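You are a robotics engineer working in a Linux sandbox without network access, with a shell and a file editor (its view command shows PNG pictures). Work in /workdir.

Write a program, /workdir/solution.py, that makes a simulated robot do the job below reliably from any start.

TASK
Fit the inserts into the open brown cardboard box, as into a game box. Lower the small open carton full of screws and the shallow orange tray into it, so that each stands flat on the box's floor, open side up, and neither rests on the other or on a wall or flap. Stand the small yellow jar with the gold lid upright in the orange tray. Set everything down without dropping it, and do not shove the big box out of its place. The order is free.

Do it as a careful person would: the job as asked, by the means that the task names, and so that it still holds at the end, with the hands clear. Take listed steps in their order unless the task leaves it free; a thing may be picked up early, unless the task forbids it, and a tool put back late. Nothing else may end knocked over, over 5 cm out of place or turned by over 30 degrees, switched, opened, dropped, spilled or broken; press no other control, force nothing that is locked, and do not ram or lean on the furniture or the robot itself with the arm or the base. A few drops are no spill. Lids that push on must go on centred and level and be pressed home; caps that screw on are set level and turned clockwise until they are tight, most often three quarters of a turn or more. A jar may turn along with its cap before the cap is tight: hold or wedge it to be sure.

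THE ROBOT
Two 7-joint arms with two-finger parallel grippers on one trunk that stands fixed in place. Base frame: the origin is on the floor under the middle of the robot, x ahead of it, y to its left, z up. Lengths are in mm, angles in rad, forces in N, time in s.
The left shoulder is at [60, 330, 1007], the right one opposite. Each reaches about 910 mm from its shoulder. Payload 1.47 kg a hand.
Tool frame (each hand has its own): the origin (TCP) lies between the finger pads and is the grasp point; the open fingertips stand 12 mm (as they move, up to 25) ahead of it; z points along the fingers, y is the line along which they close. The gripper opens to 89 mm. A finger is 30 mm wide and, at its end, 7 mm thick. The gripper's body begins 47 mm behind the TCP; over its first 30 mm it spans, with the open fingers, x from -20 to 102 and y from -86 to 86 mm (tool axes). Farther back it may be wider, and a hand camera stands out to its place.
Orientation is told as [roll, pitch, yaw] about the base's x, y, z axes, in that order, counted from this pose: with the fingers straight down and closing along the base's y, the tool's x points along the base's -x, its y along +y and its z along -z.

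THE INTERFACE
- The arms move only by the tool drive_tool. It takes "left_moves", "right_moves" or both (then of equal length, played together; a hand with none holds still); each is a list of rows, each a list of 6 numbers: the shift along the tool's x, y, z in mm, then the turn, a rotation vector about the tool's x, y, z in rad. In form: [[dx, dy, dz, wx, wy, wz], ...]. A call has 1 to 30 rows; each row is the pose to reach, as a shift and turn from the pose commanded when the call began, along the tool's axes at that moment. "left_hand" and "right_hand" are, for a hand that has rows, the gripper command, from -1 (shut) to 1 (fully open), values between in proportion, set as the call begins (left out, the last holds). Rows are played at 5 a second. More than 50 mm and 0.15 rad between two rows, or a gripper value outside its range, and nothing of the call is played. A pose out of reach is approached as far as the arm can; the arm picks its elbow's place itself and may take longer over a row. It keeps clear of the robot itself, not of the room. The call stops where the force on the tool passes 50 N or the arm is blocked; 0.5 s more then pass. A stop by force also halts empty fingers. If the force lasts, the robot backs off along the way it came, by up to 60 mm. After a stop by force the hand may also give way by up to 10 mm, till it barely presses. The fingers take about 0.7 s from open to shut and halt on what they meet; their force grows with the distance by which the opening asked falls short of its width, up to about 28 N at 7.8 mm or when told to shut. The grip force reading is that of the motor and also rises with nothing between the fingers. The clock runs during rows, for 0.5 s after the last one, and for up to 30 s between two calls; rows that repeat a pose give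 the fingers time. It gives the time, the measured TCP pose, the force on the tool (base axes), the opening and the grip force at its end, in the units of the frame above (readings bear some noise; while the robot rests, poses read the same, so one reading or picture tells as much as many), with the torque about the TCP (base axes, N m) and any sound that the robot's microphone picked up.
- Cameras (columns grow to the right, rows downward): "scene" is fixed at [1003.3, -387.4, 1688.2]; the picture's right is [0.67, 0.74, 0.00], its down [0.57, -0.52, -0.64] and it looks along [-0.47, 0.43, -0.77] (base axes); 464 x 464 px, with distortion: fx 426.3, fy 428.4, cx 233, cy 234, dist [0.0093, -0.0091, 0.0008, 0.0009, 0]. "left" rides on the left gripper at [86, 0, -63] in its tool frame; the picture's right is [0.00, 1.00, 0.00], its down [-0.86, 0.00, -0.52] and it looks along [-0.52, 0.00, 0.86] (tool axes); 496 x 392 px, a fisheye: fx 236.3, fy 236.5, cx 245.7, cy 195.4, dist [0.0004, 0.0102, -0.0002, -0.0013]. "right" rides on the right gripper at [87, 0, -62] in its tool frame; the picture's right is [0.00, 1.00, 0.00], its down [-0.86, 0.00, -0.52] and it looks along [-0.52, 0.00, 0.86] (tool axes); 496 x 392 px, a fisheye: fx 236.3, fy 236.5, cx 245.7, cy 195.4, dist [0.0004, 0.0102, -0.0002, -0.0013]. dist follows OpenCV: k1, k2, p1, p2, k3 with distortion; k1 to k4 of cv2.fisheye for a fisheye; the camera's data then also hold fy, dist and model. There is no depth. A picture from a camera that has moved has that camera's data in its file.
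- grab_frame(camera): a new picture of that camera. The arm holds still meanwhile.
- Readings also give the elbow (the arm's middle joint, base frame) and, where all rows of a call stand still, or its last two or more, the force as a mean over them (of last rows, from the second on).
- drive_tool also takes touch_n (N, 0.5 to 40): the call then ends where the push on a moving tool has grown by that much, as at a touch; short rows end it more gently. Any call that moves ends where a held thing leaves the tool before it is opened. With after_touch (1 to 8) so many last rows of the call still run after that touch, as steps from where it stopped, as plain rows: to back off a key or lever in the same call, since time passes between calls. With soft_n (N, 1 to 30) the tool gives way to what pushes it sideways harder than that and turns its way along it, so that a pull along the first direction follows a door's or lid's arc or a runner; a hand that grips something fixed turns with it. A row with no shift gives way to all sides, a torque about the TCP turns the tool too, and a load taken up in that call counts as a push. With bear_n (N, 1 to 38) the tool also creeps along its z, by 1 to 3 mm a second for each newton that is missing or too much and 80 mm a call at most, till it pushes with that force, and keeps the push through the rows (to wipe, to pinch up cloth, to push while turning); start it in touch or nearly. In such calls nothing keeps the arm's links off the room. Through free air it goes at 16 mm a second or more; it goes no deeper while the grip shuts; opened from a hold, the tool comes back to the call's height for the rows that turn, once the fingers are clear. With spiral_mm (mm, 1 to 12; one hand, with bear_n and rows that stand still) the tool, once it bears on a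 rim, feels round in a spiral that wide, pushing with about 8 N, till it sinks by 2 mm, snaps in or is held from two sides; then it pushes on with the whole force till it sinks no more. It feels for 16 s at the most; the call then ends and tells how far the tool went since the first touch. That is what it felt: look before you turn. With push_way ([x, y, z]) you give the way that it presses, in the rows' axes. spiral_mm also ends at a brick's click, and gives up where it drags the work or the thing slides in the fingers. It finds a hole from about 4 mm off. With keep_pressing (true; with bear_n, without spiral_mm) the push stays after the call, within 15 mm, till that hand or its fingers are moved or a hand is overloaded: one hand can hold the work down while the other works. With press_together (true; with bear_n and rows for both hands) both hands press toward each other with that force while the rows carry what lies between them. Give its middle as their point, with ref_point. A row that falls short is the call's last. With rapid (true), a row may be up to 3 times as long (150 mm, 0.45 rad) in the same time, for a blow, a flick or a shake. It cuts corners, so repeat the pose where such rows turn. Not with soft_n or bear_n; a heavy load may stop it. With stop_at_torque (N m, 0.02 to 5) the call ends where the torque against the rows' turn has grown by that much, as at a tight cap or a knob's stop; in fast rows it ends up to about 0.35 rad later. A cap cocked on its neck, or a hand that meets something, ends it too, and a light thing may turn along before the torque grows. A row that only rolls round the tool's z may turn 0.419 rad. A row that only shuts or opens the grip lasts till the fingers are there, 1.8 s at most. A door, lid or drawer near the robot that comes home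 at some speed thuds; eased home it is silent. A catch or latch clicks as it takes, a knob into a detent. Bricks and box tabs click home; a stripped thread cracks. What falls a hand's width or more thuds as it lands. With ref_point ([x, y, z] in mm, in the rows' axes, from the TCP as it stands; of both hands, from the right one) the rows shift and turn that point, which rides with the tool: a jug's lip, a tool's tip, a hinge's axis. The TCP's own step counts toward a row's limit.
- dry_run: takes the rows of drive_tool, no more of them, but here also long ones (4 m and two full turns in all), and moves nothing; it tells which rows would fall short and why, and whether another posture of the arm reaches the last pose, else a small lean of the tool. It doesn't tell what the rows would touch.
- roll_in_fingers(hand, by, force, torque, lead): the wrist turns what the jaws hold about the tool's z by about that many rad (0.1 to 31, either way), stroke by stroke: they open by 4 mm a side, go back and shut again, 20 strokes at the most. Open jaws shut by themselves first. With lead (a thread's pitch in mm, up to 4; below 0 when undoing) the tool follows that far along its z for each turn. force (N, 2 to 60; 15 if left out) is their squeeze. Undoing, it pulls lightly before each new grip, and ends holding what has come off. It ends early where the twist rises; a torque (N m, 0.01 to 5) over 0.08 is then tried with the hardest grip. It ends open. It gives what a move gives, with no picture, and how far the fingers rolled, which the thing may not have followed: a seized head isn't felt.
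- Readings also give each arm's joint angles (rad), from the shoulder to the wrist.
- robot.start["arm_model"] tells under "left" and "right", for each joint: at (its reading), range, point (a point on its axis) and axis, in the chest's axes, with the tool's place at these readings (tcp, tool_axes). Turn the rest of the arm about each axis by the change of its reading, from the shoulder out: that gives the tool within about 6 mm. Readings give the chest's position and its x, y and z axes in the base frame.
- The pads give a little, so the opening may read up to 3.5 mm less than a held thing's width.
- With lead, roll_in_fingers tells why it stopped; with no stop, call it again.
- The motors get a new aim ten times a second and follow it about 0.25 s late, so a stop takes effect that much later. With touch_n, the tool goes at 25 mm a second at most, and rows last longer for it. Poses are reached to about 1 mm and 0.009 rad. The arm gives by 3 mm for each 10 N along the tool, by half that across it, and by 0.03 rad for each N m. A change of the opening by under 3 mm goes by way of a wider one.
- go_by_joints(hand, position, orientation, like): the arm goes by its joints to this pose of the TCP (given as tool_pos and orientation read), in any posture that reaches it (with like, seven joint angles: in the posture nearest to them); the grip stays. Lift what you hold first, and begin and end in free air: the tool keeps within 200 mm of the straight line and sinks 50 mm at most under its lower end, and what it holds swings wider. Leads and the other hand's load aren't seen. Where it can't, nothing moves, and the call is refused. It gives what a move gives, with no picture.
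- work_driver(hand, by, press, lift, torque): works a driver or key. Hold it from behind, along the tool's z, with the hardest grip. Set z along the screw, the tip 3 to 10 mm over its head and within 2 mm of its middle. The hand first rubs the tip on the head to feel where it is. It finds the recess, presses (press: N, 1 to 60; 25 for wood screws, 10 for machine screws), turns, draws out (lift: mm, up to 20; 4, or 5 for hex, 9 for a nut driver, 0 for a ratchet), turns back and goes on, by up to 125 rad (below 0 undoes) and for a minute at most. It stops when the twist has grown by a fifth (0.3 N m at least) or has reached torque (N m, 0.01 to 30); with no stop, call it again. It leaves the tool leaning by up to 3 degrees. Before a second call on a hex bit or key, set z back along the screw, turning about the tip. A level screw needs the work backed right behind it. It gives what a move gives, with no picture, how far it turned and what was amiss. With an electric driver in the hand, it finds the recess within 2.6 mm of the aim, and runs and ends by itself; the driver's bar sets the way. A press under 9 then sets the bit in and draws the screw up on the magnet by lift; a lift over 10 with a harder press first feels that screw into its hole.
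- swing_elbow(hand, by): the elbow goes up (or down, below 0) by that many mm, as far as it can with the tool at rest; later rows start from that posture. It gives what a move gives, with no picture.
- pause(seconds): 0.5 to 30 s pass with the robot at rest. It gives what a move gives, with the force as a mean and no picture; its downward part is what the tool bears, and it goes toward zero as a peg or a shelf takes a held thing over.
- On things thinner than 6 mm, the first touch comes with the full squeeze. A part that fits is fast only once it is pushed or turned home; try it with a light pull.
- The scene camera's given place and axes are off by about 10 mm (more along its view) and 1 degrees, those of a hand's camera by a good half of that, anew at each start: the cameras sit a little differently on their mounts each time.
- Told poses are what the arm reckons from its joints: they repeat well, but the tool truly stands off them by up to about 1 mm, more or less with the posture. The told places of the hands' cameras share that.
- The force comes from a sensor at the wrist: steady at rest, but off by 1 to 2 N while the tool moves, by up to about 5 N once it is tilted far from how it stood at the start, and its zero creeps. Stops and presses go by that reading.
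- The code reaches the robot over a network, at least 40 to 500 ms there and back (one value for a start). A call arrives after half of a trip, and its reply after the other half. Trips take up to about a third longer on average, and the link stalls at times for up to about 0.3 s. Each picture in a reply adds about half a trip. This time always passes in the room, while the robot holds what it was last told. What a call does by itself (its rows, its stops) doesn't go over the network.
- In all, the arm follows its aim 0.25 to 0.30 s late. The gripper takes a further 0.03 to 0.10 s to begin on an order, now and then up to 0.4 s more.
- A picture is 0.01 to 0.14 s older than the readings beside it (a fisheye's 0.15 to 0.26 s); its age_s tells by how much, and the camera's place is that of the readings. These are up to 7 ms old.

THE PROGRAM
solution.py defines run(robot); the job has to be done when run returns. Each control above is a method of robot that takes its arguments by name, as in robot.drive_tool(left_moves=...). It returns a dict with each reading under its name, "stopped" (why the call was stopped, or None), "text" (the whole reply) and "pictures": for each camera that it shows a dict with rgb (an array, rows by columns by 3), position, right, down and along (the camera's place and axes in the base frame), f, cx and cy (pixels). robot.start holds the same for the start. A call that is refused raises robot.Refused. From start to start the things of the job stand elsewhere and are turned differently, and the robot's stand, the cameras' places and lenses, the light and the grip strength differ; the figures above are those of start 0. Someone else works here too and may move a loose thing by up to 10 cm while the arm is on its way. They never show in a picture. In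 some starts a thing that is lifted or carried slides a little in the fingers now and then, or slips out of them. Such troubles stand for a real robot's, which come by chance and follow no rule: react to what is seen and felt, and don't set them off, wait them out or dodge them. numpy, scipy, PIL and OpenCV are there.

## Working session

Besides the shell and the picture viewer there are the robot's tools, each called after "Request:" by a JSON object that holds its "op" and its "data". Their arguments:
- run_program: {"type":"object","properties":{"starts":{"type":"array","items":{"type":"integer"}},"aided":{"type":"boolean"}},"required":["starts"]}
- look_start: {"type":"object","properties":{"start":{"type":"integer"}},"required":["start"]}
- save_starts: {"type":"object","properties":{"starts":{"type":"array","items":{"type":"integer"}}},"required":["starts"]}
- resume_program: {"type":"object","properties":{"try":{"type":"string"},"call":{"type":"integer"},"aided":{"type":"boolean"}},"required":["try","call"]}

Start 0 reads:
time: 0.0
left_tool_pos: [379.8, 94.9, 1097.4]
left_orientation: [0.0, -0.001, 0.0]
left_wrist_force: [0.0, 0.0, 0.0]
left_moment: [0.0, 0.0, 0.0]
left_grip_width: 88.9
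left_gripper_force: 0.1
left_joint angles: [0.798, -0.276, -0.138, 1.951, -0.038, 1.463, -2.471]
left_elbow: [43.8, 356.2, 1303.0]
right_tool_pos: [330.3, -210.2, 1185.8]
right_orientation: [0.0, 0.0, 0.0]
right_wrist_force: [0.0, 0.0, 0.0]
right_moment: [0.0, 0.0, 0.0]
right_grip_width: 88.9
right_gripper_force: 0.0
right_joint angles: [1.199, -0.62, -0.452, 1.874, -0.265, 1.829, -2.388]
right_elbow: [33.2, -461.0, 1272.9]
chest position: [-0.3, 0.0, 1007.1]
chest axes: [[1.0, 0.0, 0.0], [0.0, 1.0, 0.0], [0.0, 0.0, 1.0]]
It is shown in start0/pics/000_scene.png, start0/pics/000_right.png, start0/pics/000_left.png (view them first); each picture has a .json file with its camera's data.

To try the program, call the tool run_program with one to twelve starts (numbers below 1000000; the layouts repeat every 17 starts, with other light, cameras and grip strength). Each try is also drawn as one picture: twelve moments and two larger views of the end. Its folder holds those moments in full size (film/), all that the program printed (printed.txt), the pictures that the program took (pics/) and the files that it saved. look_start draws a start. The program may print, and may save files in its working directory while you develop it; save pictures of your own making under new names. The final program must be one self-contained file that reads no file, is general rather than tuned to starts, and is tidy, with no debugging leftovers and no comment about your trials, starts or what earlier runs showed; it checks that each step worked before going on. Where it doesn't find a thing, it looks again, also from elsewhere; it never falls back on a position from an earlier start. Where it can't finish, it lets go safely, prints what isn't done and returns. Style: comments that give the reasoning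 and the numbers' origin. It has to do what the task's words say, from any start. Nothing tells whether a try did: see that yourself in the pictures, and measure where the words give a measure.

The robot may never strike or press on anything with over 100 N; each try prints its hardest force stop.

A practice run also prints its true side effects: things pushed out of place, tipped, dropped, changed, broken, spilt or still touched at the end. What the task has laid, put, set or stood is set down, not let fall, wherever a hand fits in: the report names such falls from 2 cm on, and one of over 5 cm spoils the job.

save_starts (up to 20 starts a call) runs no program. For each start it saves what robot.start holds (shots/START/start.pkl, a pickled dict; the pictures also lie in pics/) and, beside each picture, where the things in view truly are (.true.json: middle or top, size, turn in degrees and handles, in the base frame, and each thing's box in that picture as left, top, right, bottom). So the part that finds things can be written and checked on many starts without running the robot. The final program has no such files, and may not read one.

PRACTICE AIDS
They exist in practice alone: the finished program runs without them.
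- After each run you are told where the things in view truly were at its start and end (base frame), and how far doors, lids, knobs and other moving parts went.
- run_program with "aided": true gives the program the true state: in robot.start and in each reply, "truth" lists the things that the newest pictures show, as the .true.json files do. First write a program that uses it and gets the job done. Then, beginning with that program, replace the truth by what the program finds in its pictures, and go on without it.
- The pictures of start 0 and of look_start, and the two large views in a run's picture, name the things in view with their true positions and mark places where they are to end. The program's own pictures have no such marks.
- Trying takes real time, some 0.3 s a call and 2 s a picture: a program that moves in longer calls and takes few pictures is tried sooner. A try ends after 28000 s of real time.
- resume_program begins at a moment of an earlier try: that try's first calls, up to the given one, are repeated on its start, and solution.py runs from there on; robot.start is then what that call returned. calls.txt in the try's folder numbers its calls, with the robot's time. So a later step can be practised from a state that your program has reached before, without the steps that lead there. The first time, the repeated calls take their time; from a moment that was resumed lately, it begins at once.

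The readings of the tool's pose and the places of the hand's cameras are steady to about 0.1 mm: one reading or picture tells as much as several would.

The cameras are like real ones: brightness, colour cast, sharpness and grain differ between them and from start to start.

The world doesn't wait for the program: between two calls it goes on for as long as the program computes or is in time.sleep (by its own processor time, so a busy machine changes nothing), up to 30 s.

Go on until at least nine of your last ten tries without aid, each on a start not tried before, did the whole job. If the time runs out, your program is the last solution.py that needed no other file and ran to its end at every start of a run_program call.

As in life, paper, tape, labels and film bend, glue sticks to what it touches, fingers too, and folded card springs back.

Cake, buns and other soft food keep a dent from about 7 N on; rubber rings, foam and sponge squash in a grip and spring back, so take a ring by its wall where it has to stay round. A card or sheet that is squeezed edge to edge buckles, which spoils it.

```bash
cd /workdir; ls -laR . | head -50; cat start0/pics/*.json; nproc; python3 -c "import cv2, scipy, numpy; print(cv2.__version__, scipy.__version__, numpy.__version__)"
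```

```text
.:
total 16
drwxr-xr-x  4 agent agent 4096 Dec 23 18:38 .
drwxr-xr-x 22 root  root  4096 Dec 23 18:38 ..
drwxr-xr-x  2 agent agent 4096 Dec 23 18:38 pics
drwxr-xr-x  3 agent agent 4096 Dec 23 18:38 start0

./pics:
total 8
drwxr-xr-x 2 agent agent 4096 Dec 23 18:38 .
drwxr-xr-x 4 agent agent 4096 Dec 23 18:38 ..

./start0:
total 12
drwxr-xr-x 3 agent agent 4096 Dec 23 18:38 .
drwxr-xr-x 4 agent agent 4096 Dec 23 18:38 ..
drwxr-xr-x 2 agent agent 4096 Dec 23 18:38 pics

./start0/pics:
total 868
drwxr-xr-x 2 agent agent   4096 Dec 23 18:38 .
drwxr-xr-x 3 agent agent   4096 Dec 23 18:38 ..
-rw-r--r-- 1 agent agent    270 Jan  1  1970 000_left.json
-rw-r--r-- 1 agent agent 223152 Jan  1  1970 000_left.png
-rw-r--r-- 1 agent agent    272 Jan  1  1970 000_right.json
-rw-r--r-- 1 agent agent 286767 Jan  1  1970 000_right.png
-rw-r--r-- 1 agent agent    274 Jan  1  1970 000_scene.json
-rw-r--r-- 1 agent agent 348794 Jan  1  1970 000_scene.png
{"position": [293.0, 95.2, 1159.6], "right": [0.001, 1.0, -0.0011], "down": [0.8542, -0.0002, 0.5199], "along": [0.5199, -0.0015, -0.8542], "f": 236.3, "cx": 245.7, "cy": 195.4, "fy": 236.5, "dist": [0.0004, 0.0102, -0.0002, -0.0013], "model": "fisheye", "age_s": 0.233}{"position": [243.5, -210.9, 1246.8], "right": [0.0008, 1.0, -0.0008], "down": [0.8552, -0.0002, 0.5184], "along": [0.5184, -0.001, -0.8551], "f": 236.3, "cx": 245.7, "cy": 195.4, "fy": 236.5, "dist": [0.0004, 0.0102, -0.0002, -0.0013], "model": "fisheye", "age_s": 0.222}{"position": [1003.3, -387.4, 1688.2], "right": [0.672, 0.7405, 0.0], "down": [0.5689, -0.5163, -0.6402], "along": [-0.4741, 0.4302, -0.7682], "f": 426.3, "cx": 233.0, "cy": 234.0, "fy": 428.4, "dist": [0.0093, -0.0091, 0.0008, 0.0009, 0], "model": "radial", "age_s": 0.111}2
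4.12.0 1.16.1 2.3.5
```

View /workdir/start0/pics/000_scene.png

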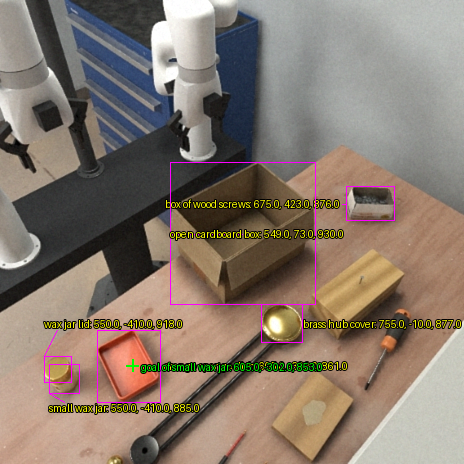

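View /workdir/start0/pics/000_right.png

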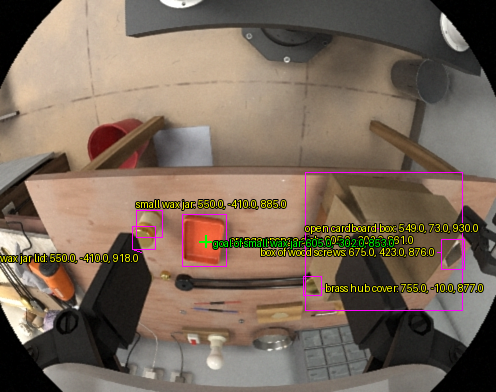

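View /workdir/start0/pics/000_left.png

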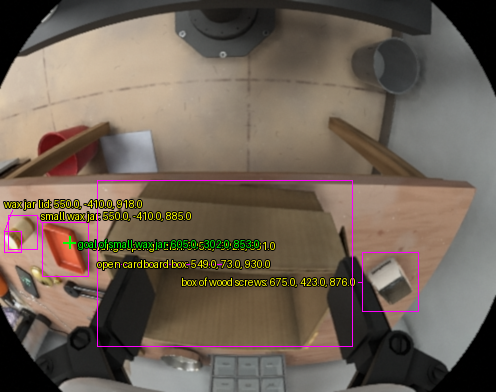

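Request:
{"op": "save_starts", "data": {"starts": [0,1,2,3,4,5,6,7,8,9,10,11,12,13,14,15,16]}}

```text
shots/0: start.pkl, pics/000_scene.true.json, pics/000_right.true.json, pics/000_left.true.json
shots/1: start.pkl, pics/000_scene.true.json, pics/000_right.true.json, pics/000_left.true.json
shots/2: start.pkl, pics/000_scene.true.json, pics/000_right.true.json, pics/000_left.true.json
shots/3: start.pkl, pics/000_scene.true.json, pics/000_right.true.json, pics/000_left.true.json
shots/4: start.pkl, pics/000_scene.true.json, pics/000_right.true.json, pics/000_left.true.json
shots/5: start.pkl, pics/000_scene.true.json, pics/000_right.true.json, pics/000_left.true.json
shots/6: start.pkl, pics/000_scene.true.json, pics/000_right.true.json, pics/000_left.true.json
shots/7: start.pkl, pics/000_scene.true.json, pics/000_right.true.json, pics/000_left.true.json
shots/8: start.pkl, pics/000_scene.true.json, pics/000_right.true.json, pics/000_left.true.json
shots/9: start.pkl, pics/000_scene.true.json, pics/000_right.true.json, pics/000_left.true.json
shots/10: start.pkl, pics/000_scene.true.json, pics/000_right.true.json, pics/000_left.true.json
shots/11: start.pkl, pics/000_scene.true.json, pics/000_right.true.json, pics/000_left.true.json
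shots/12: start.pkl, pics/000_scene.true.json, pics/000_right.true.json, pics/000_left.true.json
shots/13: start.pkl, pics/000_scene.true.json, pics/000_right.true.json, pics/000_left.true.json
shots/14: start.pkl, pics/000_scene.true.json, pics/000_right.true.json, pics/000_left.true.json
shots/15: start.pkl, pics/000_scene.true.json, pics/000_right.true.json, pics/000_left.true.json
shots/16: start.pkl, pics/000_scene.true.json, pics/000_right.true.json, pics/000_left.true.json
```

```bash
cd /workdir; ls shots/0 shots/0/pics; cat shots/0/pics/000_scene.true.json; echo; python3 -c "
import pickle
s=pickle.load(open('shots/0/start.pkl','rb'))
for k,v in s.items():
    if k=='pictures':
        for c,p in v.items(): print(c,{a:(b if a!='rgb' else b.shape) for a,b in p.items()})
    else: print(k,repr(v))
"
```

```text
shots/0:
pics
start.pkl

shots/0/pics:
000_left.json
000_left.png
000_left.true.json
000_right.json
000_right.png
000_right.true.json
000_scene.json
000_scene.png
000_scene.true.json
{"time_s": 0.0, "things": [{"name": "box of wood screws", "centre": [675.0, 423.0, 876.0], "size": [112.0, 72.0, 52.0], "yaw": -135.0, "tilt": 0, "foot_top_z": [850.0, 902.0], "box": [346, 186, 394, 220]}, {"name": "orange sponge dish", "centre": [605.0, -302.0, 861.0], "size": [125.0, 85.0, 22.0], "yaw": 170.0, "tilt": 0, "foot_top_z": [850.0, 872.0], "box": [97, 330, 160, 402]}, {"name": "small wax jar", "centre": [550.0, -410.0, 885.0], "size": [44.0, 44.0, 70.0], "yaw": -90.0, "tilt": 0, "foot_top_z": [850.0, 920.0], "box": [49, 364, 79, 393]}, {"name": "orange sponge dish", "top": [605.0, -302.0, 853.0], "size": [112.0, 72.0], "yaw": 170.0}, {"name": "open cardboard box", "centre": [549.0, 73.0, 930.0], "size": [288.0, 227.0, 160.0], "yaw": 85.0, "tilt": 0, "foot_top_z":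 [850.0, 1010.0], "box": [170, 162, 315, 304]}, {"name": "wax jar lid", "centre": [550.0, -410.0, 918.0], "size": [45.0, 45.0, 11.0], "yaw": -90.0, "tilt": 0, "foot_top_z": [912.0, 923.0], "box": [44, 356, 71, 382]}, {"name": "brass hub cover", "centre": [755.0, -10.0, 877.0], "size": [88.0, 88.0, 12.0], "yaw": -89.0, "tilt": 0, "foot_top_z": [870.0, 883.0], "box": [261, 304, 302, 342]}]}
stopped None
text 'time: 0.0\nleft_tool_pos: [379.8, 94.9, 1097.4]\nleft_orientation: [0.0, -0.001, 0.0]\nleft_wrist_force: [0.0, 0.0, 0.0]\nleft_moment: [0.0, 0.0, 0.0]\nleft_grip_width: 88.9\nleft_gripper_force: 0.1\nleft_joint angles: [0.798, -0.276, -0.138, 1.951, -0.038, 1.463, -2.471]\nleft_elbow: [43.8, 356.2, 1303.0]\nright_tool_pos: [330.3, -210.2, 1185.8]\nright_orientation: [0.0, 0.0, 0.0]\nright_wrist_force: [0.0, 0.0, 0.0]\nright_moment: [0.0, 0.0, 0.0]\nright_grip_width: 88.9\nright_gripper_force: 0.0\nright_joint angles: [1.199, -0.62, -0.452, 1.874, -0.265, 1.829, -2.388]\nright_elbow: [33.2, -461.0, 1272.9]\nchest position: [-0.3, 0.0, 1007.1]\nchest axes: [[1.0, 0.0, 0.0], [0.0, 1.0, 0.0], [0.0, 0.0, 1.0]]'
time 0.0
left_tool_pos [379.8, 94.9, 1097.4]
left_orientation [0.0, -0.001, 0.0]
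left_wrist_force [0.0, 0.0, 0.0]
left_moment [0.0, 0.0, 0.0]
left_grip_width 88.9
left_gripper_force 0.1
left_joint angles [0.798, -0.276, -0.138, 1.951, -0.038, 1.463, -2.471]
left_elbow [43.8, 356.2, 1303.0]
right_tool_pos [330.3, -210.2, 1185.8]
right_orientation [0.0, 0.0, 0.0]
right_wrist_force [0.0, 0.0, 0.0]
right_moment [0.0, 0.0, 0.0]
right_grip_width 88.9
right_gripper_force 0.0
right_joint angles [1.199, -0.62, -0.452, 1.874, -0.265, 1.829, -2.388]
right_elbow [33.2, -461.0, 1272.9]
chest position [-0.3, 0.0, 1007.1]
chest axes [[1.0, 0.0, 0.0], [0.0, 1.0, 0.0], [0.0, 0.0, 1.0]]
scene {'position': array([1003.3, -387.4, 1688.2]), 'right': array([0.672 , 0.7405, 0.    ]), 'down': array([ 0.5689, -0.5163, -0.6402]), 'along': array([-0.4741,  0.4302, -0.7682]), 'f': 426.3, 'cx': 233.0, 'cy': 234.0, 'fy': 428.4, 'dist': array([ 0.0093, -0.0091,  0.0008,  0.0009,  0.    ]), 'model': 'radial', 'age_s': 0.111, 'rgb': (464, 464, 3)}
right {'position': array([ 243.5, -210.9, 1246.8]), 'right': array([ 8.e-04,  1.e+00, -8.e-04]), 'down': array([ 8.552e-01, -2.000e-04,  5.184e-01]), 'along': array([ 0.5184, -0.001 , -0.8551]), 'f': 236.3, 'cx': 245.7, 'cy': 195.4, 'fy': 236.5, 'dist': array([ 0.0004,  0.0102, -0.0002, -0.0013]), 'model': 'fisheye', 'age_s': 0.222, 'rgb': (392, 496, 3)}
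left {'position': array([ 293. ,   95.2, 1159.6]), 'right': array([ 0.001 ,  1.    , -0.0011]), 'down': array([ 8.542e-01, -2.000e-04,  5.199e-01]), 'along': array([ 0.5199, -0.0015, -0.8542]), 'f': 236.3, 'cx': 245.7, 'cy': 195.4, 'fy': 236.5, 'dist': array([ 0.0004,  0.0102, -0.0002, -0.0013]), 'model': 'fisheye', 'age_s': 0.233, 'rgb': (392, 496, 3)}
arm_model {'left': {'at': [0.79831, -0.27646, -0.13771, 1.95058, -0.03892, 1.46328, -2.47208], 'range': [[-3.05433, 3.05433], [-2.02458, 2.05949], [-3.05433, 3.05433], [-0.05236, 3.15905], [-3.05433, 3.05433], [-1.65806, 3.10669], [-3.05433, 3.05433]], 'point': [[60.0, 330.0, 0.0], [60.0, 330.0, 0.0], [4.2, 387.3, 281.9], [44.3, 356.5, 296.1], [319.5, 142.2, 336.9], [319.5, 142.2, 336.9], [379.3, 95.0, 240.0]], 'axis': [[0.0, 0.0, -1.0], [0.7162, 0.6979, 0.0], [0.1904, -0.1954, -0.9621], [0.6172, 0.7859, -0.0375], [-0.7796, 0.6173, 0.1057], [0.6209, 0.7839, 0.0012], [-0.0021, 0.0001, 1.0]], 'slides': [False, False, False, False, False, False, False], 'tcp': [379.6, 95.0, 90.2], 'tool_axes': [[-1.0, 0.0004, -0.0021], [0.0004, 1.0, -0.0001], [0.0021, -0.0001, -1.0]]}, 'right': {'at': [1.19852, -0.61994, -0.45134, 1.87501, -0.26512, 1.82823, -2.38778], 'range': [[-3.05433, 3.05433], [-2.02458, 2.05949], [-3.05433, 3.05433], [-0.05236, 3.15905], [-3.05433, 3.05433], [-1.65806, 3.10669], [-3.05433, 3.05433]], 'point': [[60.0, -330.0, 0.0], [60.0, -330.0, 0.0], [-1.9, -488.6, 238.5], [33.4, -461.1, 265.9], [274.9, -262.3, 425.6], [274.9, -262.3, 425.6], [330.3, -210.3, 328.6]], 'axis': [[0.0, 0.0, 1.0], [-0.9315, 0.3637, 0.0], [-0.2113, -0.5412, 0.8139], [-0.7091, 0.658, 0.2534], [0.7051, 0.6617, 0.2549], [-0.6843, 0.7292, 0.0001], [0.0001, 0.0002, -1.0]], 'slides': [False, False, False, False, False, False, False], 'tcp': [330.4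, -210.2, 178.8], 'tool_axes': [[-1.0, 0.0002, -0.0001], [0.0002, 1.0, 0.0002], [0.0001, 0.0002, -1.0]]}}
```

```bash
cd /workdir; mkdir -p dev; cat > dev/mont.py <<'E'
import pickle, numpy as np, cv2
ims={c:[] for c in ('scene','left','right')}
for i in range(17):
    s=pickle.load(open(f'shots/{i}/start.pkl','rb'))
    for c in ims:
        im=s['pictures'][c]['rgb'][:,:,::-1].copy()
        cv2.putText(im,str(i),(5,20),0,0.7,(0,255,0),2)
        ims[c].append(im)
for c in ims:
    l=ims[c]+[np.zeros_like(ims[c][0])]
    for k in range(2):
        cv2.imwrite(f'dev/m_{c}{k}.png',np.vstack([np.hstack(l[9*k+3*r:9*k+3*r+3]) for r in range(3)]))
E
python3 dev/mont.py
```

```text
(no output)
```

View /workdir/dev/m_scene0.png

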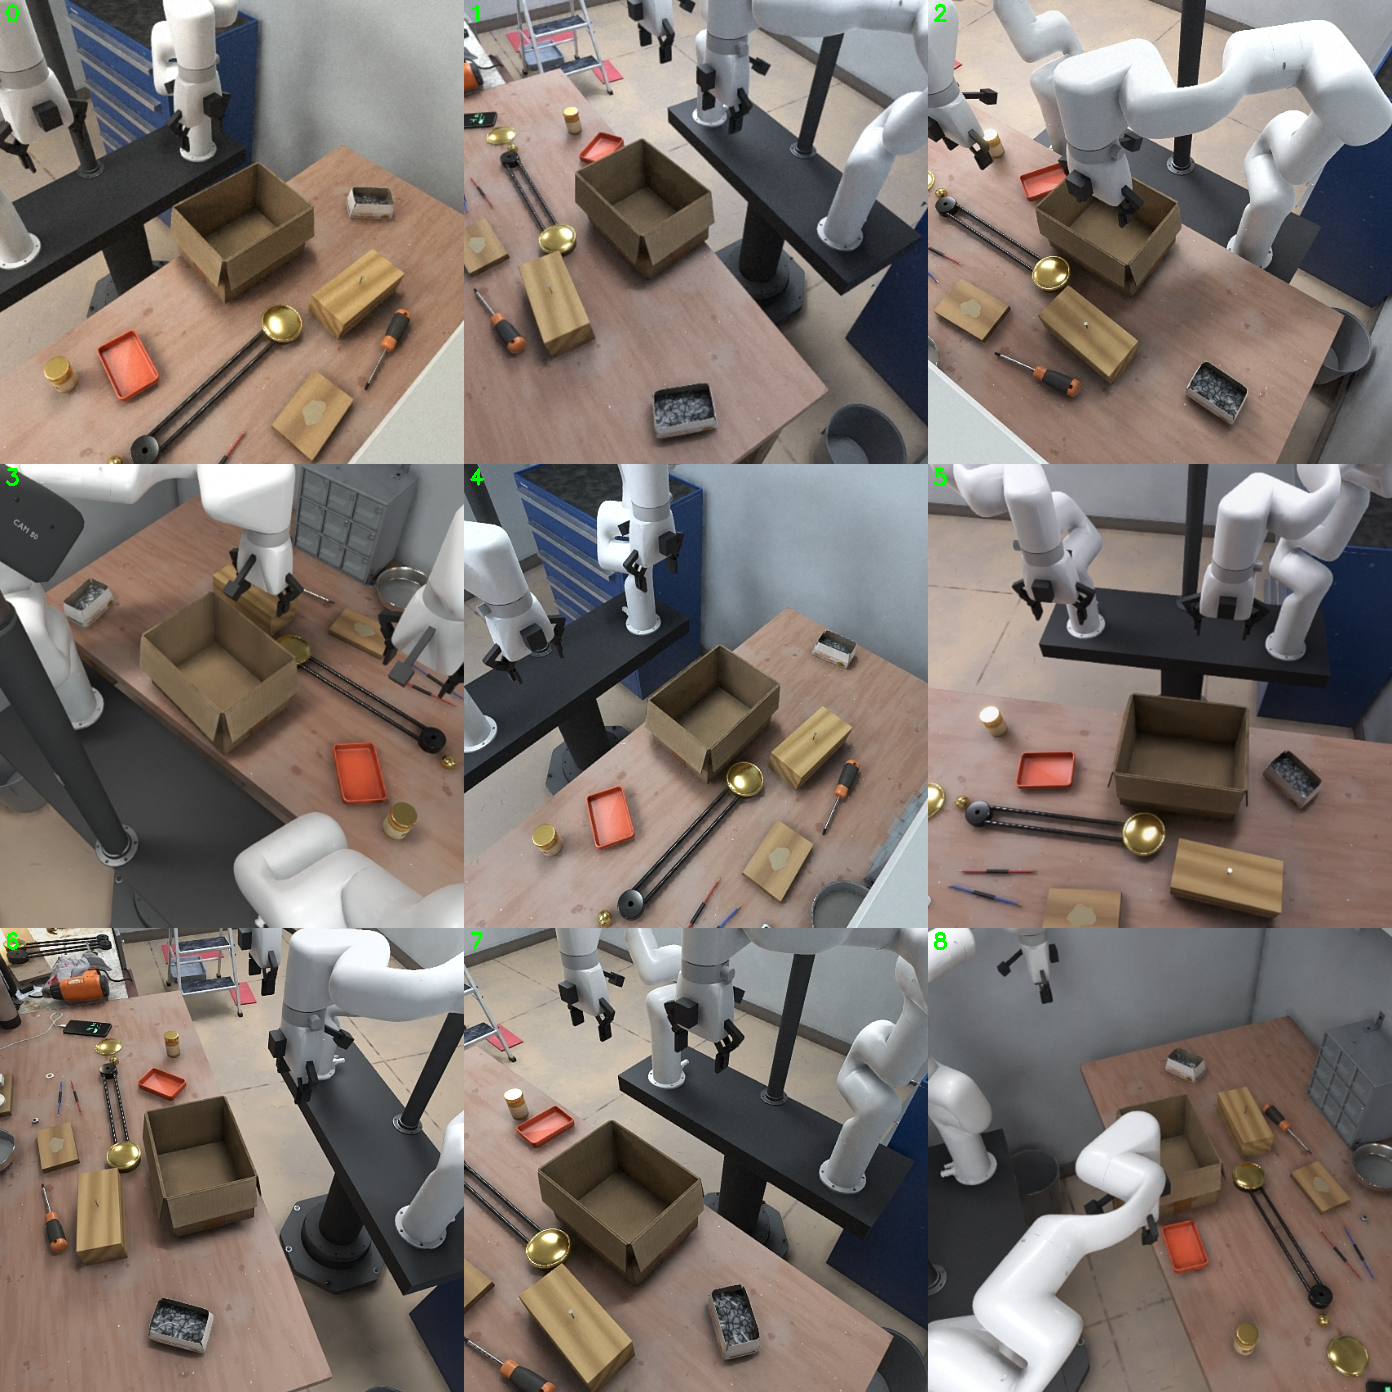

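View /workdir/dev/m_scene1.png

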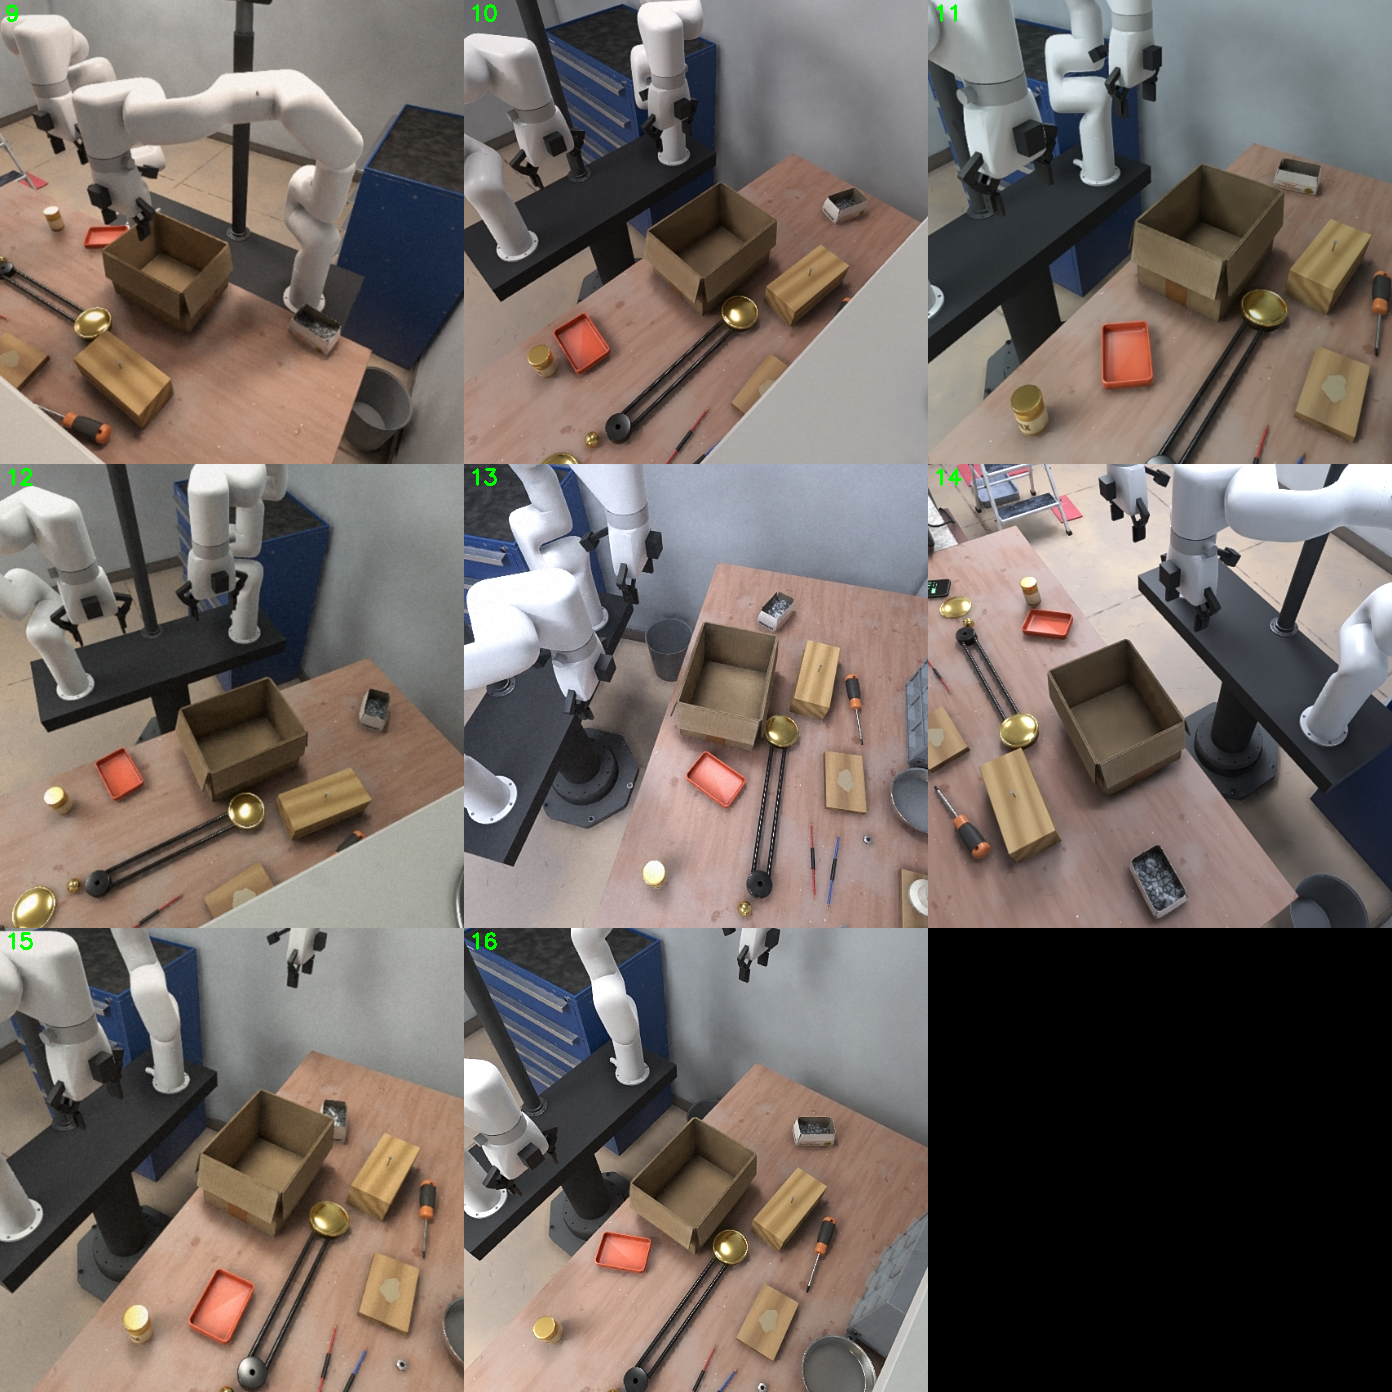

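```bash
cd /workdir; cat > dev/list.py <<'E'
import json,pickle,numpy as np
for i in range(17):
    T={}
    for c in ('scene','left','right'):
        for t in json.load(open(f'shots/{i}/pics/000_{c}.true.json'))['things']:
            if 'centre' in t: T.setdefault(t['name'],t)
    s=pickle.load(open(f'shots/{i}/start.pkl','rb'))
    print(i,'L',s['left_tool_pos'],s['left_orientation'],'R',s['right_tool_pos'],s['right_orientation'],'chest',s['chest position'], 'cam',s['pictures']['scene']['position'],s['pictures']['scene']['f'],s['pictures']['scene']['rgb'].shape)
    for n,t in sorted(T.items()):
        if 'lid' in n: continue
        print('    ',n,t['centre'],t['size'],t['yaw'])
E
python3 dev/list.py | sed 's/\.0\b//g'
```

```text
0 L [379.8, 94.9, 1097.4] [0, -0.001, 0] R [330.3, -210.2, 1185.8] [0, 0, 0] chest [-0.3, 0, 1007.1] cam [1003.3 -387.4 1688.2] 426.3 (464, 464, 3)
     box of wood screws [675, 423, 876] [112, 72, 52] -135
     brass hub cover [755, -10, 877] [88, 88, 12] -89
     open cardboard box [549, 73, 930] [288, 227, 160] 85
     orange sponge dish [605, -302, 861] [125, 85, 22] 170
     small wax jar [550, -410, 885] [44, 44, 70] -90
1 L [365.5, 140.6, 1134.5] [0, 0, 0] R [364, -142.8, 1155.7] [0, 0.001, 0] chest [0.1, 0.2, 1007.1] cam [ 823.   738.2 1667.4] 418 (464, 464, 3)
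     box of wood screws [707, 536, 876] [112, 72, 52] -23
     open cardboard box [553, 111, 930] [288, 227, 160] 99
     orange sponge dish [521, -222, 861] [125, 85, 22] 35
     small wax jar [550, -360, 885] [44, 44, 70] -90
2 L [374.5, 116, 1143.5] [0.002, -0.002, -0.002] R [398, -235.6, 1089] [0, 0, 0] chest [0.1, 0.1, 1007.1] cam [ 700.5  449.9 1749.6] 419.3 (464, 464, 3)Traceback (most recent call last):
  File "/workdir/dev/list.py", line 11, in <module>
    print('    ',n,t['centre'],t['size'],t['yaw'])
                               ~^^^^^^^^
KeyError: 'size'
```

```bash
cd /workdir; sed -i "s/t\['size'\],t\['yaw'\]/t.get('size'),t.get('yaw')/; s/if 'centre' in t: T/if 'centre' in t and 'size' in t: T/" dev/list.py;  python3 dev/list.py | sed 's/\.0\b//g' | grep -v brass; cat shots/2/pics/000_scene.true.json
```

```text
0 L [379.8, 94.9, 1097.4] [0, -0.001, 0] R [330.3, -210.2, 1185.8] [0, 0, 0] chest [-0.3, 0, 1007.1] cam [1003.3 -387.4 1688.2] 426.3 (464, 464, 3)
     box of wood screws [675, 423, 876] [112, 72, 52] -135
     open cardboard box [549, 73, 930] [288, 227, 160] 85
     orange sponge dish [605, -302, 861] [125, 85, 22] 170
     small wax jar [550, -410, 885] [44, 44, 70] -90
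1 L [365.5, 140.6, 1134.5] [0, 0, 0] R [364, -142.8, 1155.7] [0, 0.001, 0] chest [0.1, 0.2, 1007.1] cam [ 823.   738.2 1667.4] 418 (464, 464, 3)
     box of wood screws [707, 536, 876] [112, 72, 52] -23
     open cardboard box [553, 111, 930] [288, 227, 160] 99
     orange sponge dish [521, -222, 861] [125, 85, 22] 35
     small wax jar [550, -360, 885] [44, 44, 70] -90
2 L [374.5, 116, 1143.5] [0.002, -0.002, -0.002] R [398, -235.6, 1089] [0, 0, 0] chest [0.1, 0.1, 1007.1] cam [ 700.5  449.9 1749.6] 419.3 (464, 464, 3)
     box of wood screws [465, 442, 876] [112, 72, 52] -89
     lamp arm [458, -183, 862] [426, 80, 24] -89
     open cardboard box [297, 48, 930] [288, 227, 160] -90
     orange sponge dish [254, -216, 861] [125, 85, 22] 150
     pine block [520, 160, 885] [200, 90, 70] -94
     small wax jar [250, -410, 885] [44, 44, 70] -90
3 L [390.2, 32.3, 1057.9] [0, 0, 0] R [346.2, -307.2, 1149.7] [0, -0.002, 0] chest [-0.1, 0, 1007.1] cam [-209.3 -417.7 1771.7] 506.5 (464, 464, 3)
     box of wood screws [241, 460, 876] [112, 72, 52] 9
     cross screwdriver [640, 110, 865] [204, 34, 31] -78
     lamp arm [458, -183, 862] [426, 80, 24] -89
     open cardboard box [260, 41, 930] [288, 227, 160] -97
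     orange sponge dish [298, -298, 861] [125, 85, 22] -136
     patched board [620, -100, 859] [140, 90, 18] -84
     pine block [520, 160, 885] [200, 90, 70] -94
     small wax jar [250, -410, 885] [44, 44, 70] -90
4 L [357.4, 159.7, 1174.9] [0, 0, -0.002] R [351.7, -172.7, 1134.5] [0, 0, 0] chest [0, -0.1, 1007.1] cam [ 968.  -346.7 1739.6] 405.3 (464, 464, 3)
     box of wood screws [683, 556, 876] [112, 72, 52] -171
     open cardboard box [597, 98, 930] [288, 227, 160] -90
     orange sponge dish [592, -235, 861] [125, 85, 22] 153
     small wax jar [550, -360, 885] [44, 44, 70] -90
5 L [378.5, 100.7, 1100.1] [0.002, 0, -0.002] R [390.5, -247.2, 1109.1] [0, 0, 0] chest [0.1, 0.2, 1007.1] cam [1022.    66.6 1721.7] 411.1 (464, 464, 3)
     box of wood screws [589, 298, 876] [112, 72, 52] -132
     lamp arm [758, -183, 862] [426, 80, 24] -89
     open cardboard box [597, 48, 930] [288, 227, 160] -90
     orange sponge dish [642, -257, 861] [125, 85, 22] -81
     small wax jar [550, -410, 885] [44, 44, 70] -90
6 L [373.4, 119, 1129.3] [-0.002, 0, 0.002] R [338.8, -195.4, 1177.3] [0, 0.002, 0] chest [0.2, 0, 1006.9] cam [ 664.6  686.6 1669.8] 406.9 (464, 464, 3)
     box of wood screws [697, 441, 876] [112, 72, 52] -30
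     open cardboard box [584, 121, 930] [288, 227, 160] 90
     orange sponge dish [612, -263, 861] [125, 85, 22] -45
     small wax jar [550, -410, 885] [44, 44, 70] -90
7 L [386.1, 66.5, 1180.3] [0, 0, -0.001] R [372.9, -274.6, 1091.9] [0, 0, 0] chest [0, -0.1, 1007.1] cam [ 916.2  483.8 1637.6] 424.5 (464, 464, 3)
     box of wood screws [630, 362, 876] [112, 72, 52] -126
     open cardboard box [597, 48, 930] [288, 227, 160] -90
     orange sponge dish [537, -314, 861] [125, 85, 22] -3
     small wax jar [550, -410, 885] [44, 44, 70] -90
8 L [382, 568.5, 1128.3] [0, 0, 0] R [404, -226.8, 1087.5] [-0.002, -0.002, -0.002] chest [-0.1, -0.1, 1007] cam [ 233.1 -811.4 2015.7] 540.9 (464, 464, 3)
     box of wood screws [759, 401, 876] [112, 72, 52] 126
     lamp arm [758, -233, 862] [426, 80, 24] -89
     open cardboard box [561, 34, 930] [288, 227, 160] 88
     orange sponge dish [518, -195, 861] [125, 85, 22] 85
     small wax jar [550, -460, 885] [44, 44, 70] -90
9 L [391.5, 8.8, 1135.7] [0, 0, 0] R [293, -260.4, 1180.8] [-0.002, 0.002, -0.002] chest [-0, 0.2, 1007.1] cam [ 789.6  497.3 1633.7] 358.5 (464, 464, 3)
     box of wood screws [236, 412, 876] [112, 72, 52] 81
     cross screwdriver [690, 60, 865] [204, 34, 31] -78
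     lamp arm [508, -233, 862] [426, 80, 24] -89
     open cardboard box [302, 24, 930] [288, 227, 160] -91
     orange sponge dish [255, -278, 861] [125, 85, 22] 125
     patched board [670, -150, 859] [140, 90, 18] -84
     pine block [570, 110, 885] [200, 90, 70] -94
     small wax jar [300, -460, 885] [44, 44, 70] -90
10 L [385.3, 69.6, 1114.5] [0, 0, 0] R [325.3, -217.9, 1133.3] [-0.002, 0.002, 0] chest [0, -0, 1006.9] cam [1040.9 -451.9 1702.2] 393.1 (464, 464, 3)
     box of wood screws [731, 426, 876] [112, 72, 52] -110
     open cardboard box [597, -2, 930] [288, 227, 160] -90
     orange sponge dish [554, -374, 861] [125, 85, 22] 175
     small wax jar [550, -460, 885] [44, 44, 70] -90
11 L [373.6, 118.1, 1138.1] [0, 0, 0] R [430.7, -248.7, 1151.8] [0.002, 0, -0.002] chest [-0, -0.1, 1007] cam [ 928.9 -613.8 1540.1] 468.5 (464, 464, 3)
     box of wood screws [643, 452, 876] [112, 72, 52] -169
     lamp arm [758, -183, 862] [426, 80, 24] -89
     open cardboard box [597, 48, 930] [288, 227, 160] -90
     orange sponge dish [596, -232, 861] [125, 85, 22] -50
     small wax jar [550, -410, 885] [44, 44, 70] -90
12 L [384.4, 75.3, 1178.4] [0, 0, 0] R [344.2, -186.8, 1170.2] [0, 0, 0] chest [-0, -0.1, 1007] cam [1044.1 -187.8 1745.7] 367.3 (464, 464, 3)
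     box of wood screws [644, 460, 876] [112, 72, 52] -47
     open cardboard box [597, 48, 930] [288, 227, 160] -90
     orange sponge dish [524, -264, 861] [125, 85, 22] 10
     small wax jar [550, -410, 885] [44, 44, 70] -90
13 L [380, 94.8, 1179.6] [0.002, 0.002, 0.002] R [362, -149.6, 1106.8] [0, -0.002, 0] chest [-0, 0.1, 1007] cam [ 665.7 -501.4 1759. ] 385 (464, 464, 3)
     box of wood screws [683, 390, 876] [112, 72, 52] 67
     open cardboard box [597, 48, 930] [288, 227, 160] -90
     orange sponge dish [622, -172, 861] [125, 85, 22] -23
     small wax jar [550, -410, 885] [44, 44, 70] -90
14 L [379.2, 95.5, 1142.3] [0.002, 0, -0.002] R [333.7, -205.7, 1139] [0, 0, -0.002] chest [0.1, 0, 1006.9] cam [ 760.6  582.2 1725.2] 419.7 (464, 464, 3)
     box of wood screws [663, 433, 876] [112, 72, 52] 87
     open cardboard box [559, 110, 930] [288, 227, 160] -93
     orange sponge dish [556, -293, 861] [125, 85, 22] 138
     small wax jar [550, -410, 885] [44, 44, 70] -90
15 L [397.3, 546, 1105.4] [0, 0, 0] R [337, -199.6, 1148.2] [-0.002, 0, 0] chest [0.1, -0.1, 1007.1] cam [ 840.2 -573.8 1650.7] 420.9 (464, 464, 3)
     box of wood screws [646, 285, 876] [112, 72, 52] 110
     open cardboard box [577, 21, 930] [288, 227, 160] -92
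     orange sponge dish [653, -293, 861] [125, 85, 22] 95
     small wax jar [550, -410, 885] [44, 44, 70] -90
16 L [389.9, 557.5, 1160.7] [0, 0, -0.002] R [381.3, -261.6, 1113.8] [0, 0, 0] chest [0.1, 0.1, 1006.9] cam [ 912.2 -427.3 1835.6] 406.3 (464, 464, 3)
     box of wood screws [753, 380, 876] [112, 72, 52] -142
     open cardboard box [597, -2, 930] [288, 227, 160] -90
     orange sponge dish [550, -227, 861] [125, 85, 22] -153
     small wax jar [550, -460, 885] [44, 44, 70] -90
{"time_s": 0.0, "things": [{"name": "box of wood screws", "centre": [465.0, 442.0, 876.0], "size": [112.0, 72.0, 52.0], "yaw": -89.0, "tilt": 0, "foot_top_z": [850.0, 902.0], "box": [257, 361, 320, 425]}, {"name": "carton", "top": [300.0, 50.0, 856.0], "size": [241.0, 181.0], "yaw": -90.0}, {"name": "orange sponge dish", "centre": [254.0, -216.0, 861.0], "size": [125.0, 85.0, 22.0], "yaw": 150.0, "tilt": 0, "foot_top_z": [850.0, 872.0], "box": [90, 163, 139, 201]}, {"name": "small wax jar", "centre": [250.0, -410.0, 885.0], "size": [44.0, 44.0, 70.0], "yaw": -90.0, "tilt": 0, "foot_top_z": [850.0, 920.0], "box": [60, 137, 77, 159]}, {"name": "orange sponge dish", "top": [254.0, -216.0, 853.0], "size": [112.0, 72.0], "yaw": 150.0}, {"name": "lamp arm", "centre": [458.0, -183.0, 862.0], "size": [426.0, 80.0, 24.0], "yaw": -89.0, "tilt": 0, "foot_top_z": [850.0, 874.0], "box": [7, 196, 143, 293]}, {"name": "open cardboard box", "centre": [297.0, 48.0, 930.0], "size": [288.0, 227.0, 160.0], "yaw": -90.0, "tilt": 0, "foot_top_z": [850.0, 1010.0], "box": [107, 176, 253, 298]}, {"name": "nail", "centre": [520.0, 160.0, 932.0], "moves": "slides", "axis": [0.0, 0.0, -1.0], "now": 0.0, "shut_open": [0.0, 26.0]}, {"name": "wax jar lid", "centre": [250.0, -410.0, 918.0], "size": [45.0, 45.0, 11.0],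 "yaw": -90.0, "tilt": 0, "foot_top_z": [912.0, 923.0], "box": [55, 129, 71, 143]}, {"name": "solid wire splice", "centre": [566.0, -290.0, 854.0], "size": [160.0, 4.0, 4.0], "yaw": -82.0, "tilt": 13, "foot_top_z": [851.0, 856.0], "box": [-2, 246, 35, 265]}, {"name": "red wire's sleeve", "centre": [566.0, -290.0, 854.0], "moves": "slides", "axis": [0.14, -0.99, 0.0], "now": 0.0, "shut_open": [-45.0, 45.0], "box": [0, 247, 17, 257]}, {"name": "knurled brass nut", "centre": [440.0, -420.0, 859.0], "size": [28.0, 28.0, 19.0], "yaw": -90.0, "tilt": 0, "foot_top_z": [850.0, 869.0], "box": [7, 188, 19, 199]}, {"name": "pine block", "centre": [520.0, 160.0, 885.0], "size": [200.0, 90.0, 70.0], "yaw": -94.0, "tilt": 0, "foot_top_z": [850.0, 920.0], "box": [110, 286, 211, 385]}, {"name": "brass hub cover", "centre": [455.0, -10.0, 877.0], "size": [88.0, 88.0, 12.0], "yaw": -89.0, "tilt": 0, "foot_top_z": [870.0, 883.0], "box": [104, 256, 143, 291]}, {"name": "solid wire splice", "centre": [611.0, -300.0, 854.0], "size": [160.0, 4.0, 4.0], "yaw": -95.0, "tilt": 13, "foot_top_z": [851.0, 856.0], "box": [-2, 269, 11, 282]}, {"name": "blue wire's sleeve", "centre": [611.0, -300.0, 854.0], "moves": "slides", "axis": [-0.09, -1.0, 0.0], "now": 0.0, "shut_open": [-45.0, 45.0]}]}
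```

View /workdir/dev/m_left0.png

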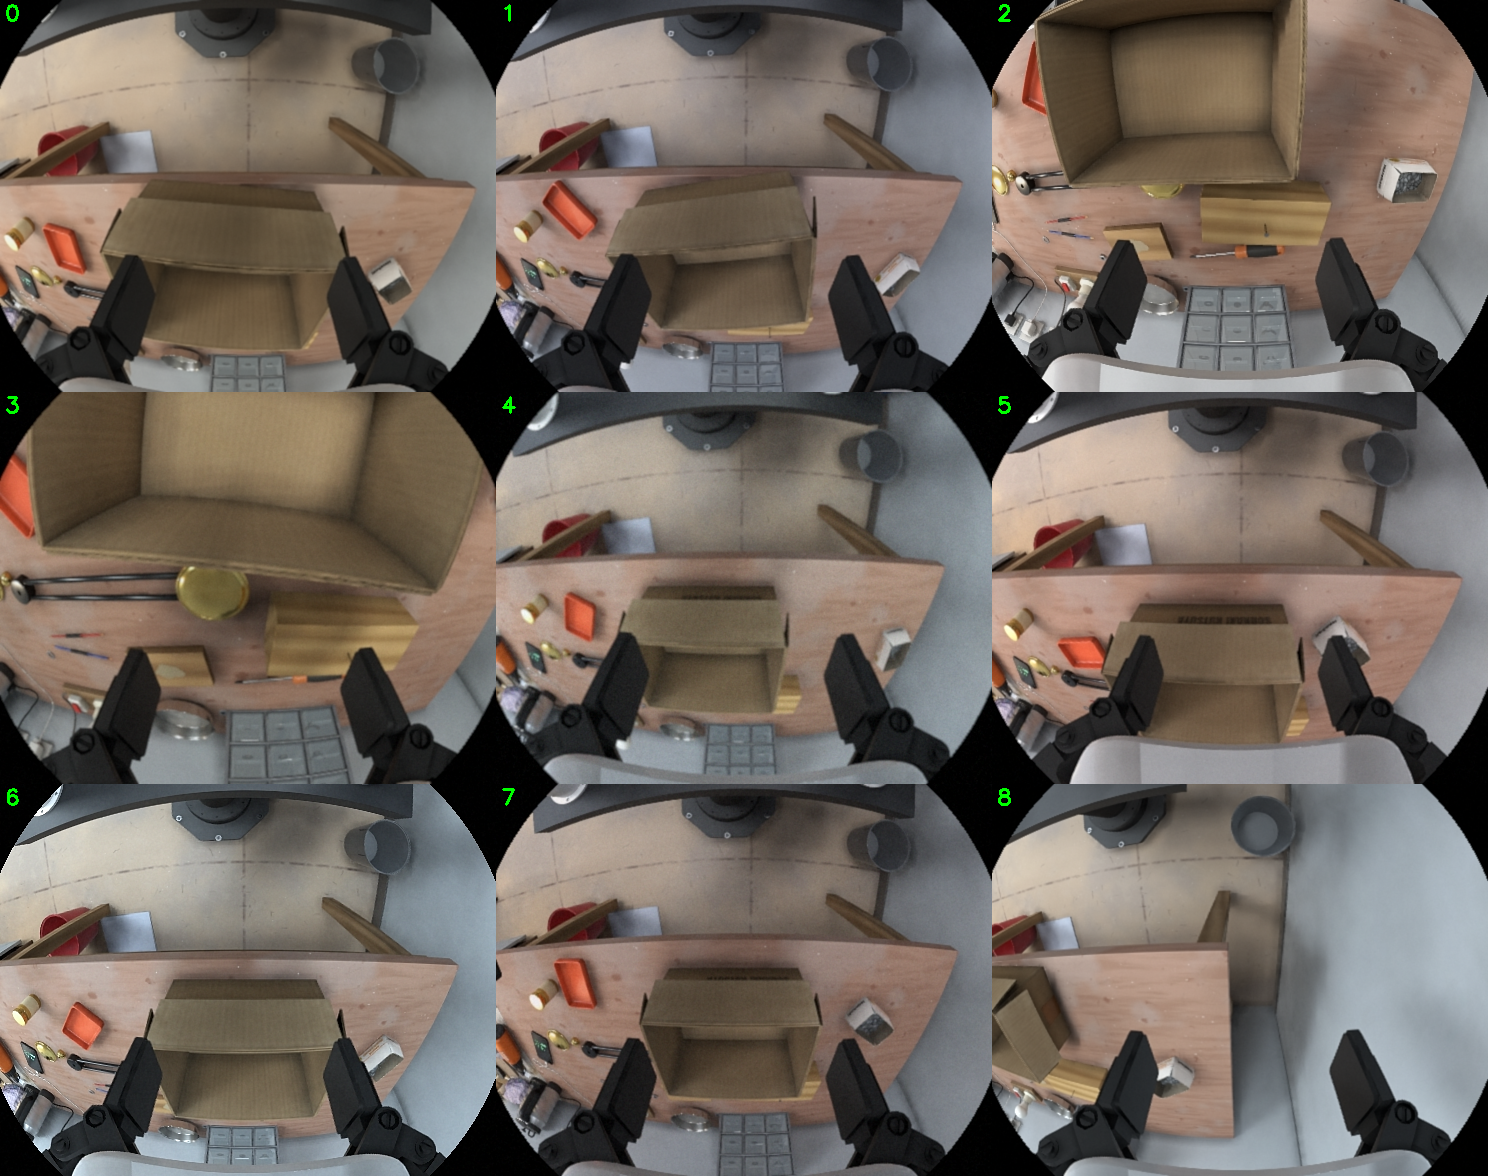

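```bash
cd /workdir; cat > dev/base.py <<'E'
import numpy as np, pickle, time
from scipy.spatial.transform import Rotation as Rot
DOWN=np.diag([-1.,1,-1])
def Rz(a): return Rot.from_euler('z',a).as_matrix()
def wrap(a): return (a+np.pi)%(2*np.pi)-np.pi
class Arm:
    def __init__(s,robot,side,st):
        s.robot,s.side,s.st=robot,side,st
        s.sh=np.array([60.,330 if side=='left' else -330,1007])
    def rd(s,k): return np.array(s.st['r'][f'{s.side}_{k}'],float)
    @property
    def p(s): return s.rd('tool_pos')
    @property
    def R(s): return Rot.from_euler('xyz',s.rd('orientation')).as_matrix()@DOWN
    def az(s,p): return np.arctan2(p[1]-s.sh[1],p[0]-s.sh[0])
    def play(s,poses,hand=None,**kw):
        for i in range(0,len(poses),30):
            p0,R0=s.p,s.R
            rows=[[*(R0.T@(p-p0)).tolist(),*Rot.from_matrix(R0.T@R).as_rotvec().tolist()] for p,R in poses[i:i+30]]
            a={f'{s.side}_moves':rows}
            if hand is not None: a[f'{s.side}_hand']=float(np.clip(hand/89*2-1,-1,1))
            r=s.robot.drive_tool(**a,**kw); s.st['r']=r
            if r['stopped']: print('STOP',r['stopped']); break
        return r
    def go(s,p,yaw=None,pitch=0,step=30,hand=None,**kw):
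        p=np.array(p,float);p0,R0=s.p,s.R
        y0=np.arctan2(-R0[0,1],R0[1,1])
        if yaw is None: yaw=y0
        T0=Rot.from_matrix(Rz(y0).T@R0@DOWN).as_rotvec(); T1=np.array([0,pitch,0.])
        r0=(y0-s.az(p0))%(2*np.pi); r1=(yaw-s.az(p))%(2*np.pi)
        dy=r1-r0+s.az(p)-s.az(p0)
        n=int(max(np.linalg.norm(p-p0)/step,(abs(dy)+np.linalg.norm(T1-T0))/0.12,0))+1
        poses=[(p0+(p-p0)*t,Rz(y0+dy*t)@Rot.from_rotvec(T0+(T1-T0)*t).as_matrix()@DOWN) for t in np.arange(1,n+1)/n]
        r=s.play(poses,hand,**kw)
        print(s.side,'go',p.round(),round(yaw,2),'at',s.p,s.rd('orientation'),'F',s.rd('wrist_force'),'M',s.rd('moment'),'w',s.rd('grip_width'),s.rd('gripper_force'),'q',s.rd('joint angles'),'t',r['time'],list(r.get('pictures',{})))
        return r
    def grip(s,w,n=4):
        r=s.play([(s.p,s.R)]*n,w)
        print(s.side,'grip',w,'->',s.rd('grip_width'),s.rd('gripper_force'),'F',s.rd('wrist_force'))
LOG=[]
def snap(robot,st,cam,tag):
    r=robot.grab_frame(camera=cam)
    LOG.append((tag,cam,dict(st['r'],pictures=None),r))
    pickle.dump(LOG,open('log.pkl','wb'))
    return r
def truth(r):
    t=r['truth']
    if isinstance(t,dict): t=t.get('things',t)
    return {x['name']:x for x in t if 'size' in x and 'centre' in x}
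E
cat > dev/e1.py <<'E'
def run(robot):
    st={'r':robot.start}
    L,R=Arm(robot,'left',st),Arm(robot,'right',st)
    print(robot.start['truth'])
    T=truth(robot.start)
    c=np.array(T['box of wood screws']['centre']); t=np.array(T['orange sponge dish']['centre']); j=np.array(T['small wax jar']['centre']); b=np.array(T['open cardboard box']['centre'])
    r=L.go([400,200,1250],0.3,pitch=0.3); print(r['text'])
    r=snap(robot,st,'left','high'); print(r['text'], r.keys())
    R.go([400,-250,1250],-0.3,pitch=0.3); snap(robot,st,'right','high')
    L.go([b[0]-20,b[1]+40,1120],np.pi); snap(robot,st,'left','box')
    L.go([b[0]+20,b[1]+40,1120],0); snap(robot,st,'left','box')
    L.go([c[0]-40,c[1],1050],np.pi/4); snap(robot,st,'left','carton')
    L.go([c[0],c[1],950],np.pi/4); snap(robot,st,'left','carton')
    R.go([t[0],t[1],1050],-np.pi/2); snap(robot,st,'right','tray')
    R.go([t[0],t[1],950],np.pi); snap(robot,st,'right','tray')
    R.go([j[0],j[1],1000],np.pi); snap(robot,st,'right','jar')
    R.go([j[0],j[1],950],np.pi); snap(robot,st,'right','jar')
    R.go([j[0],j[1],1200],np.pi)
    L.go([550,400,1100],np.pi/4)
    L.go([400,150,1150],np.pi)
    R.go([400,-150,1180],np.pi/2,pitch=-0.9); snap(robot,st,'right','hand')
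    L.go([400,150,1150],np.pi/2); snap(robot,st,'right','hand')
    L.grip(0);  snap(robot,st,'right','hand'); snap(robot,st,'left','closed')
E
cat dev/base.py dev/e1.py > solution.py
```

```text
(no output)
```

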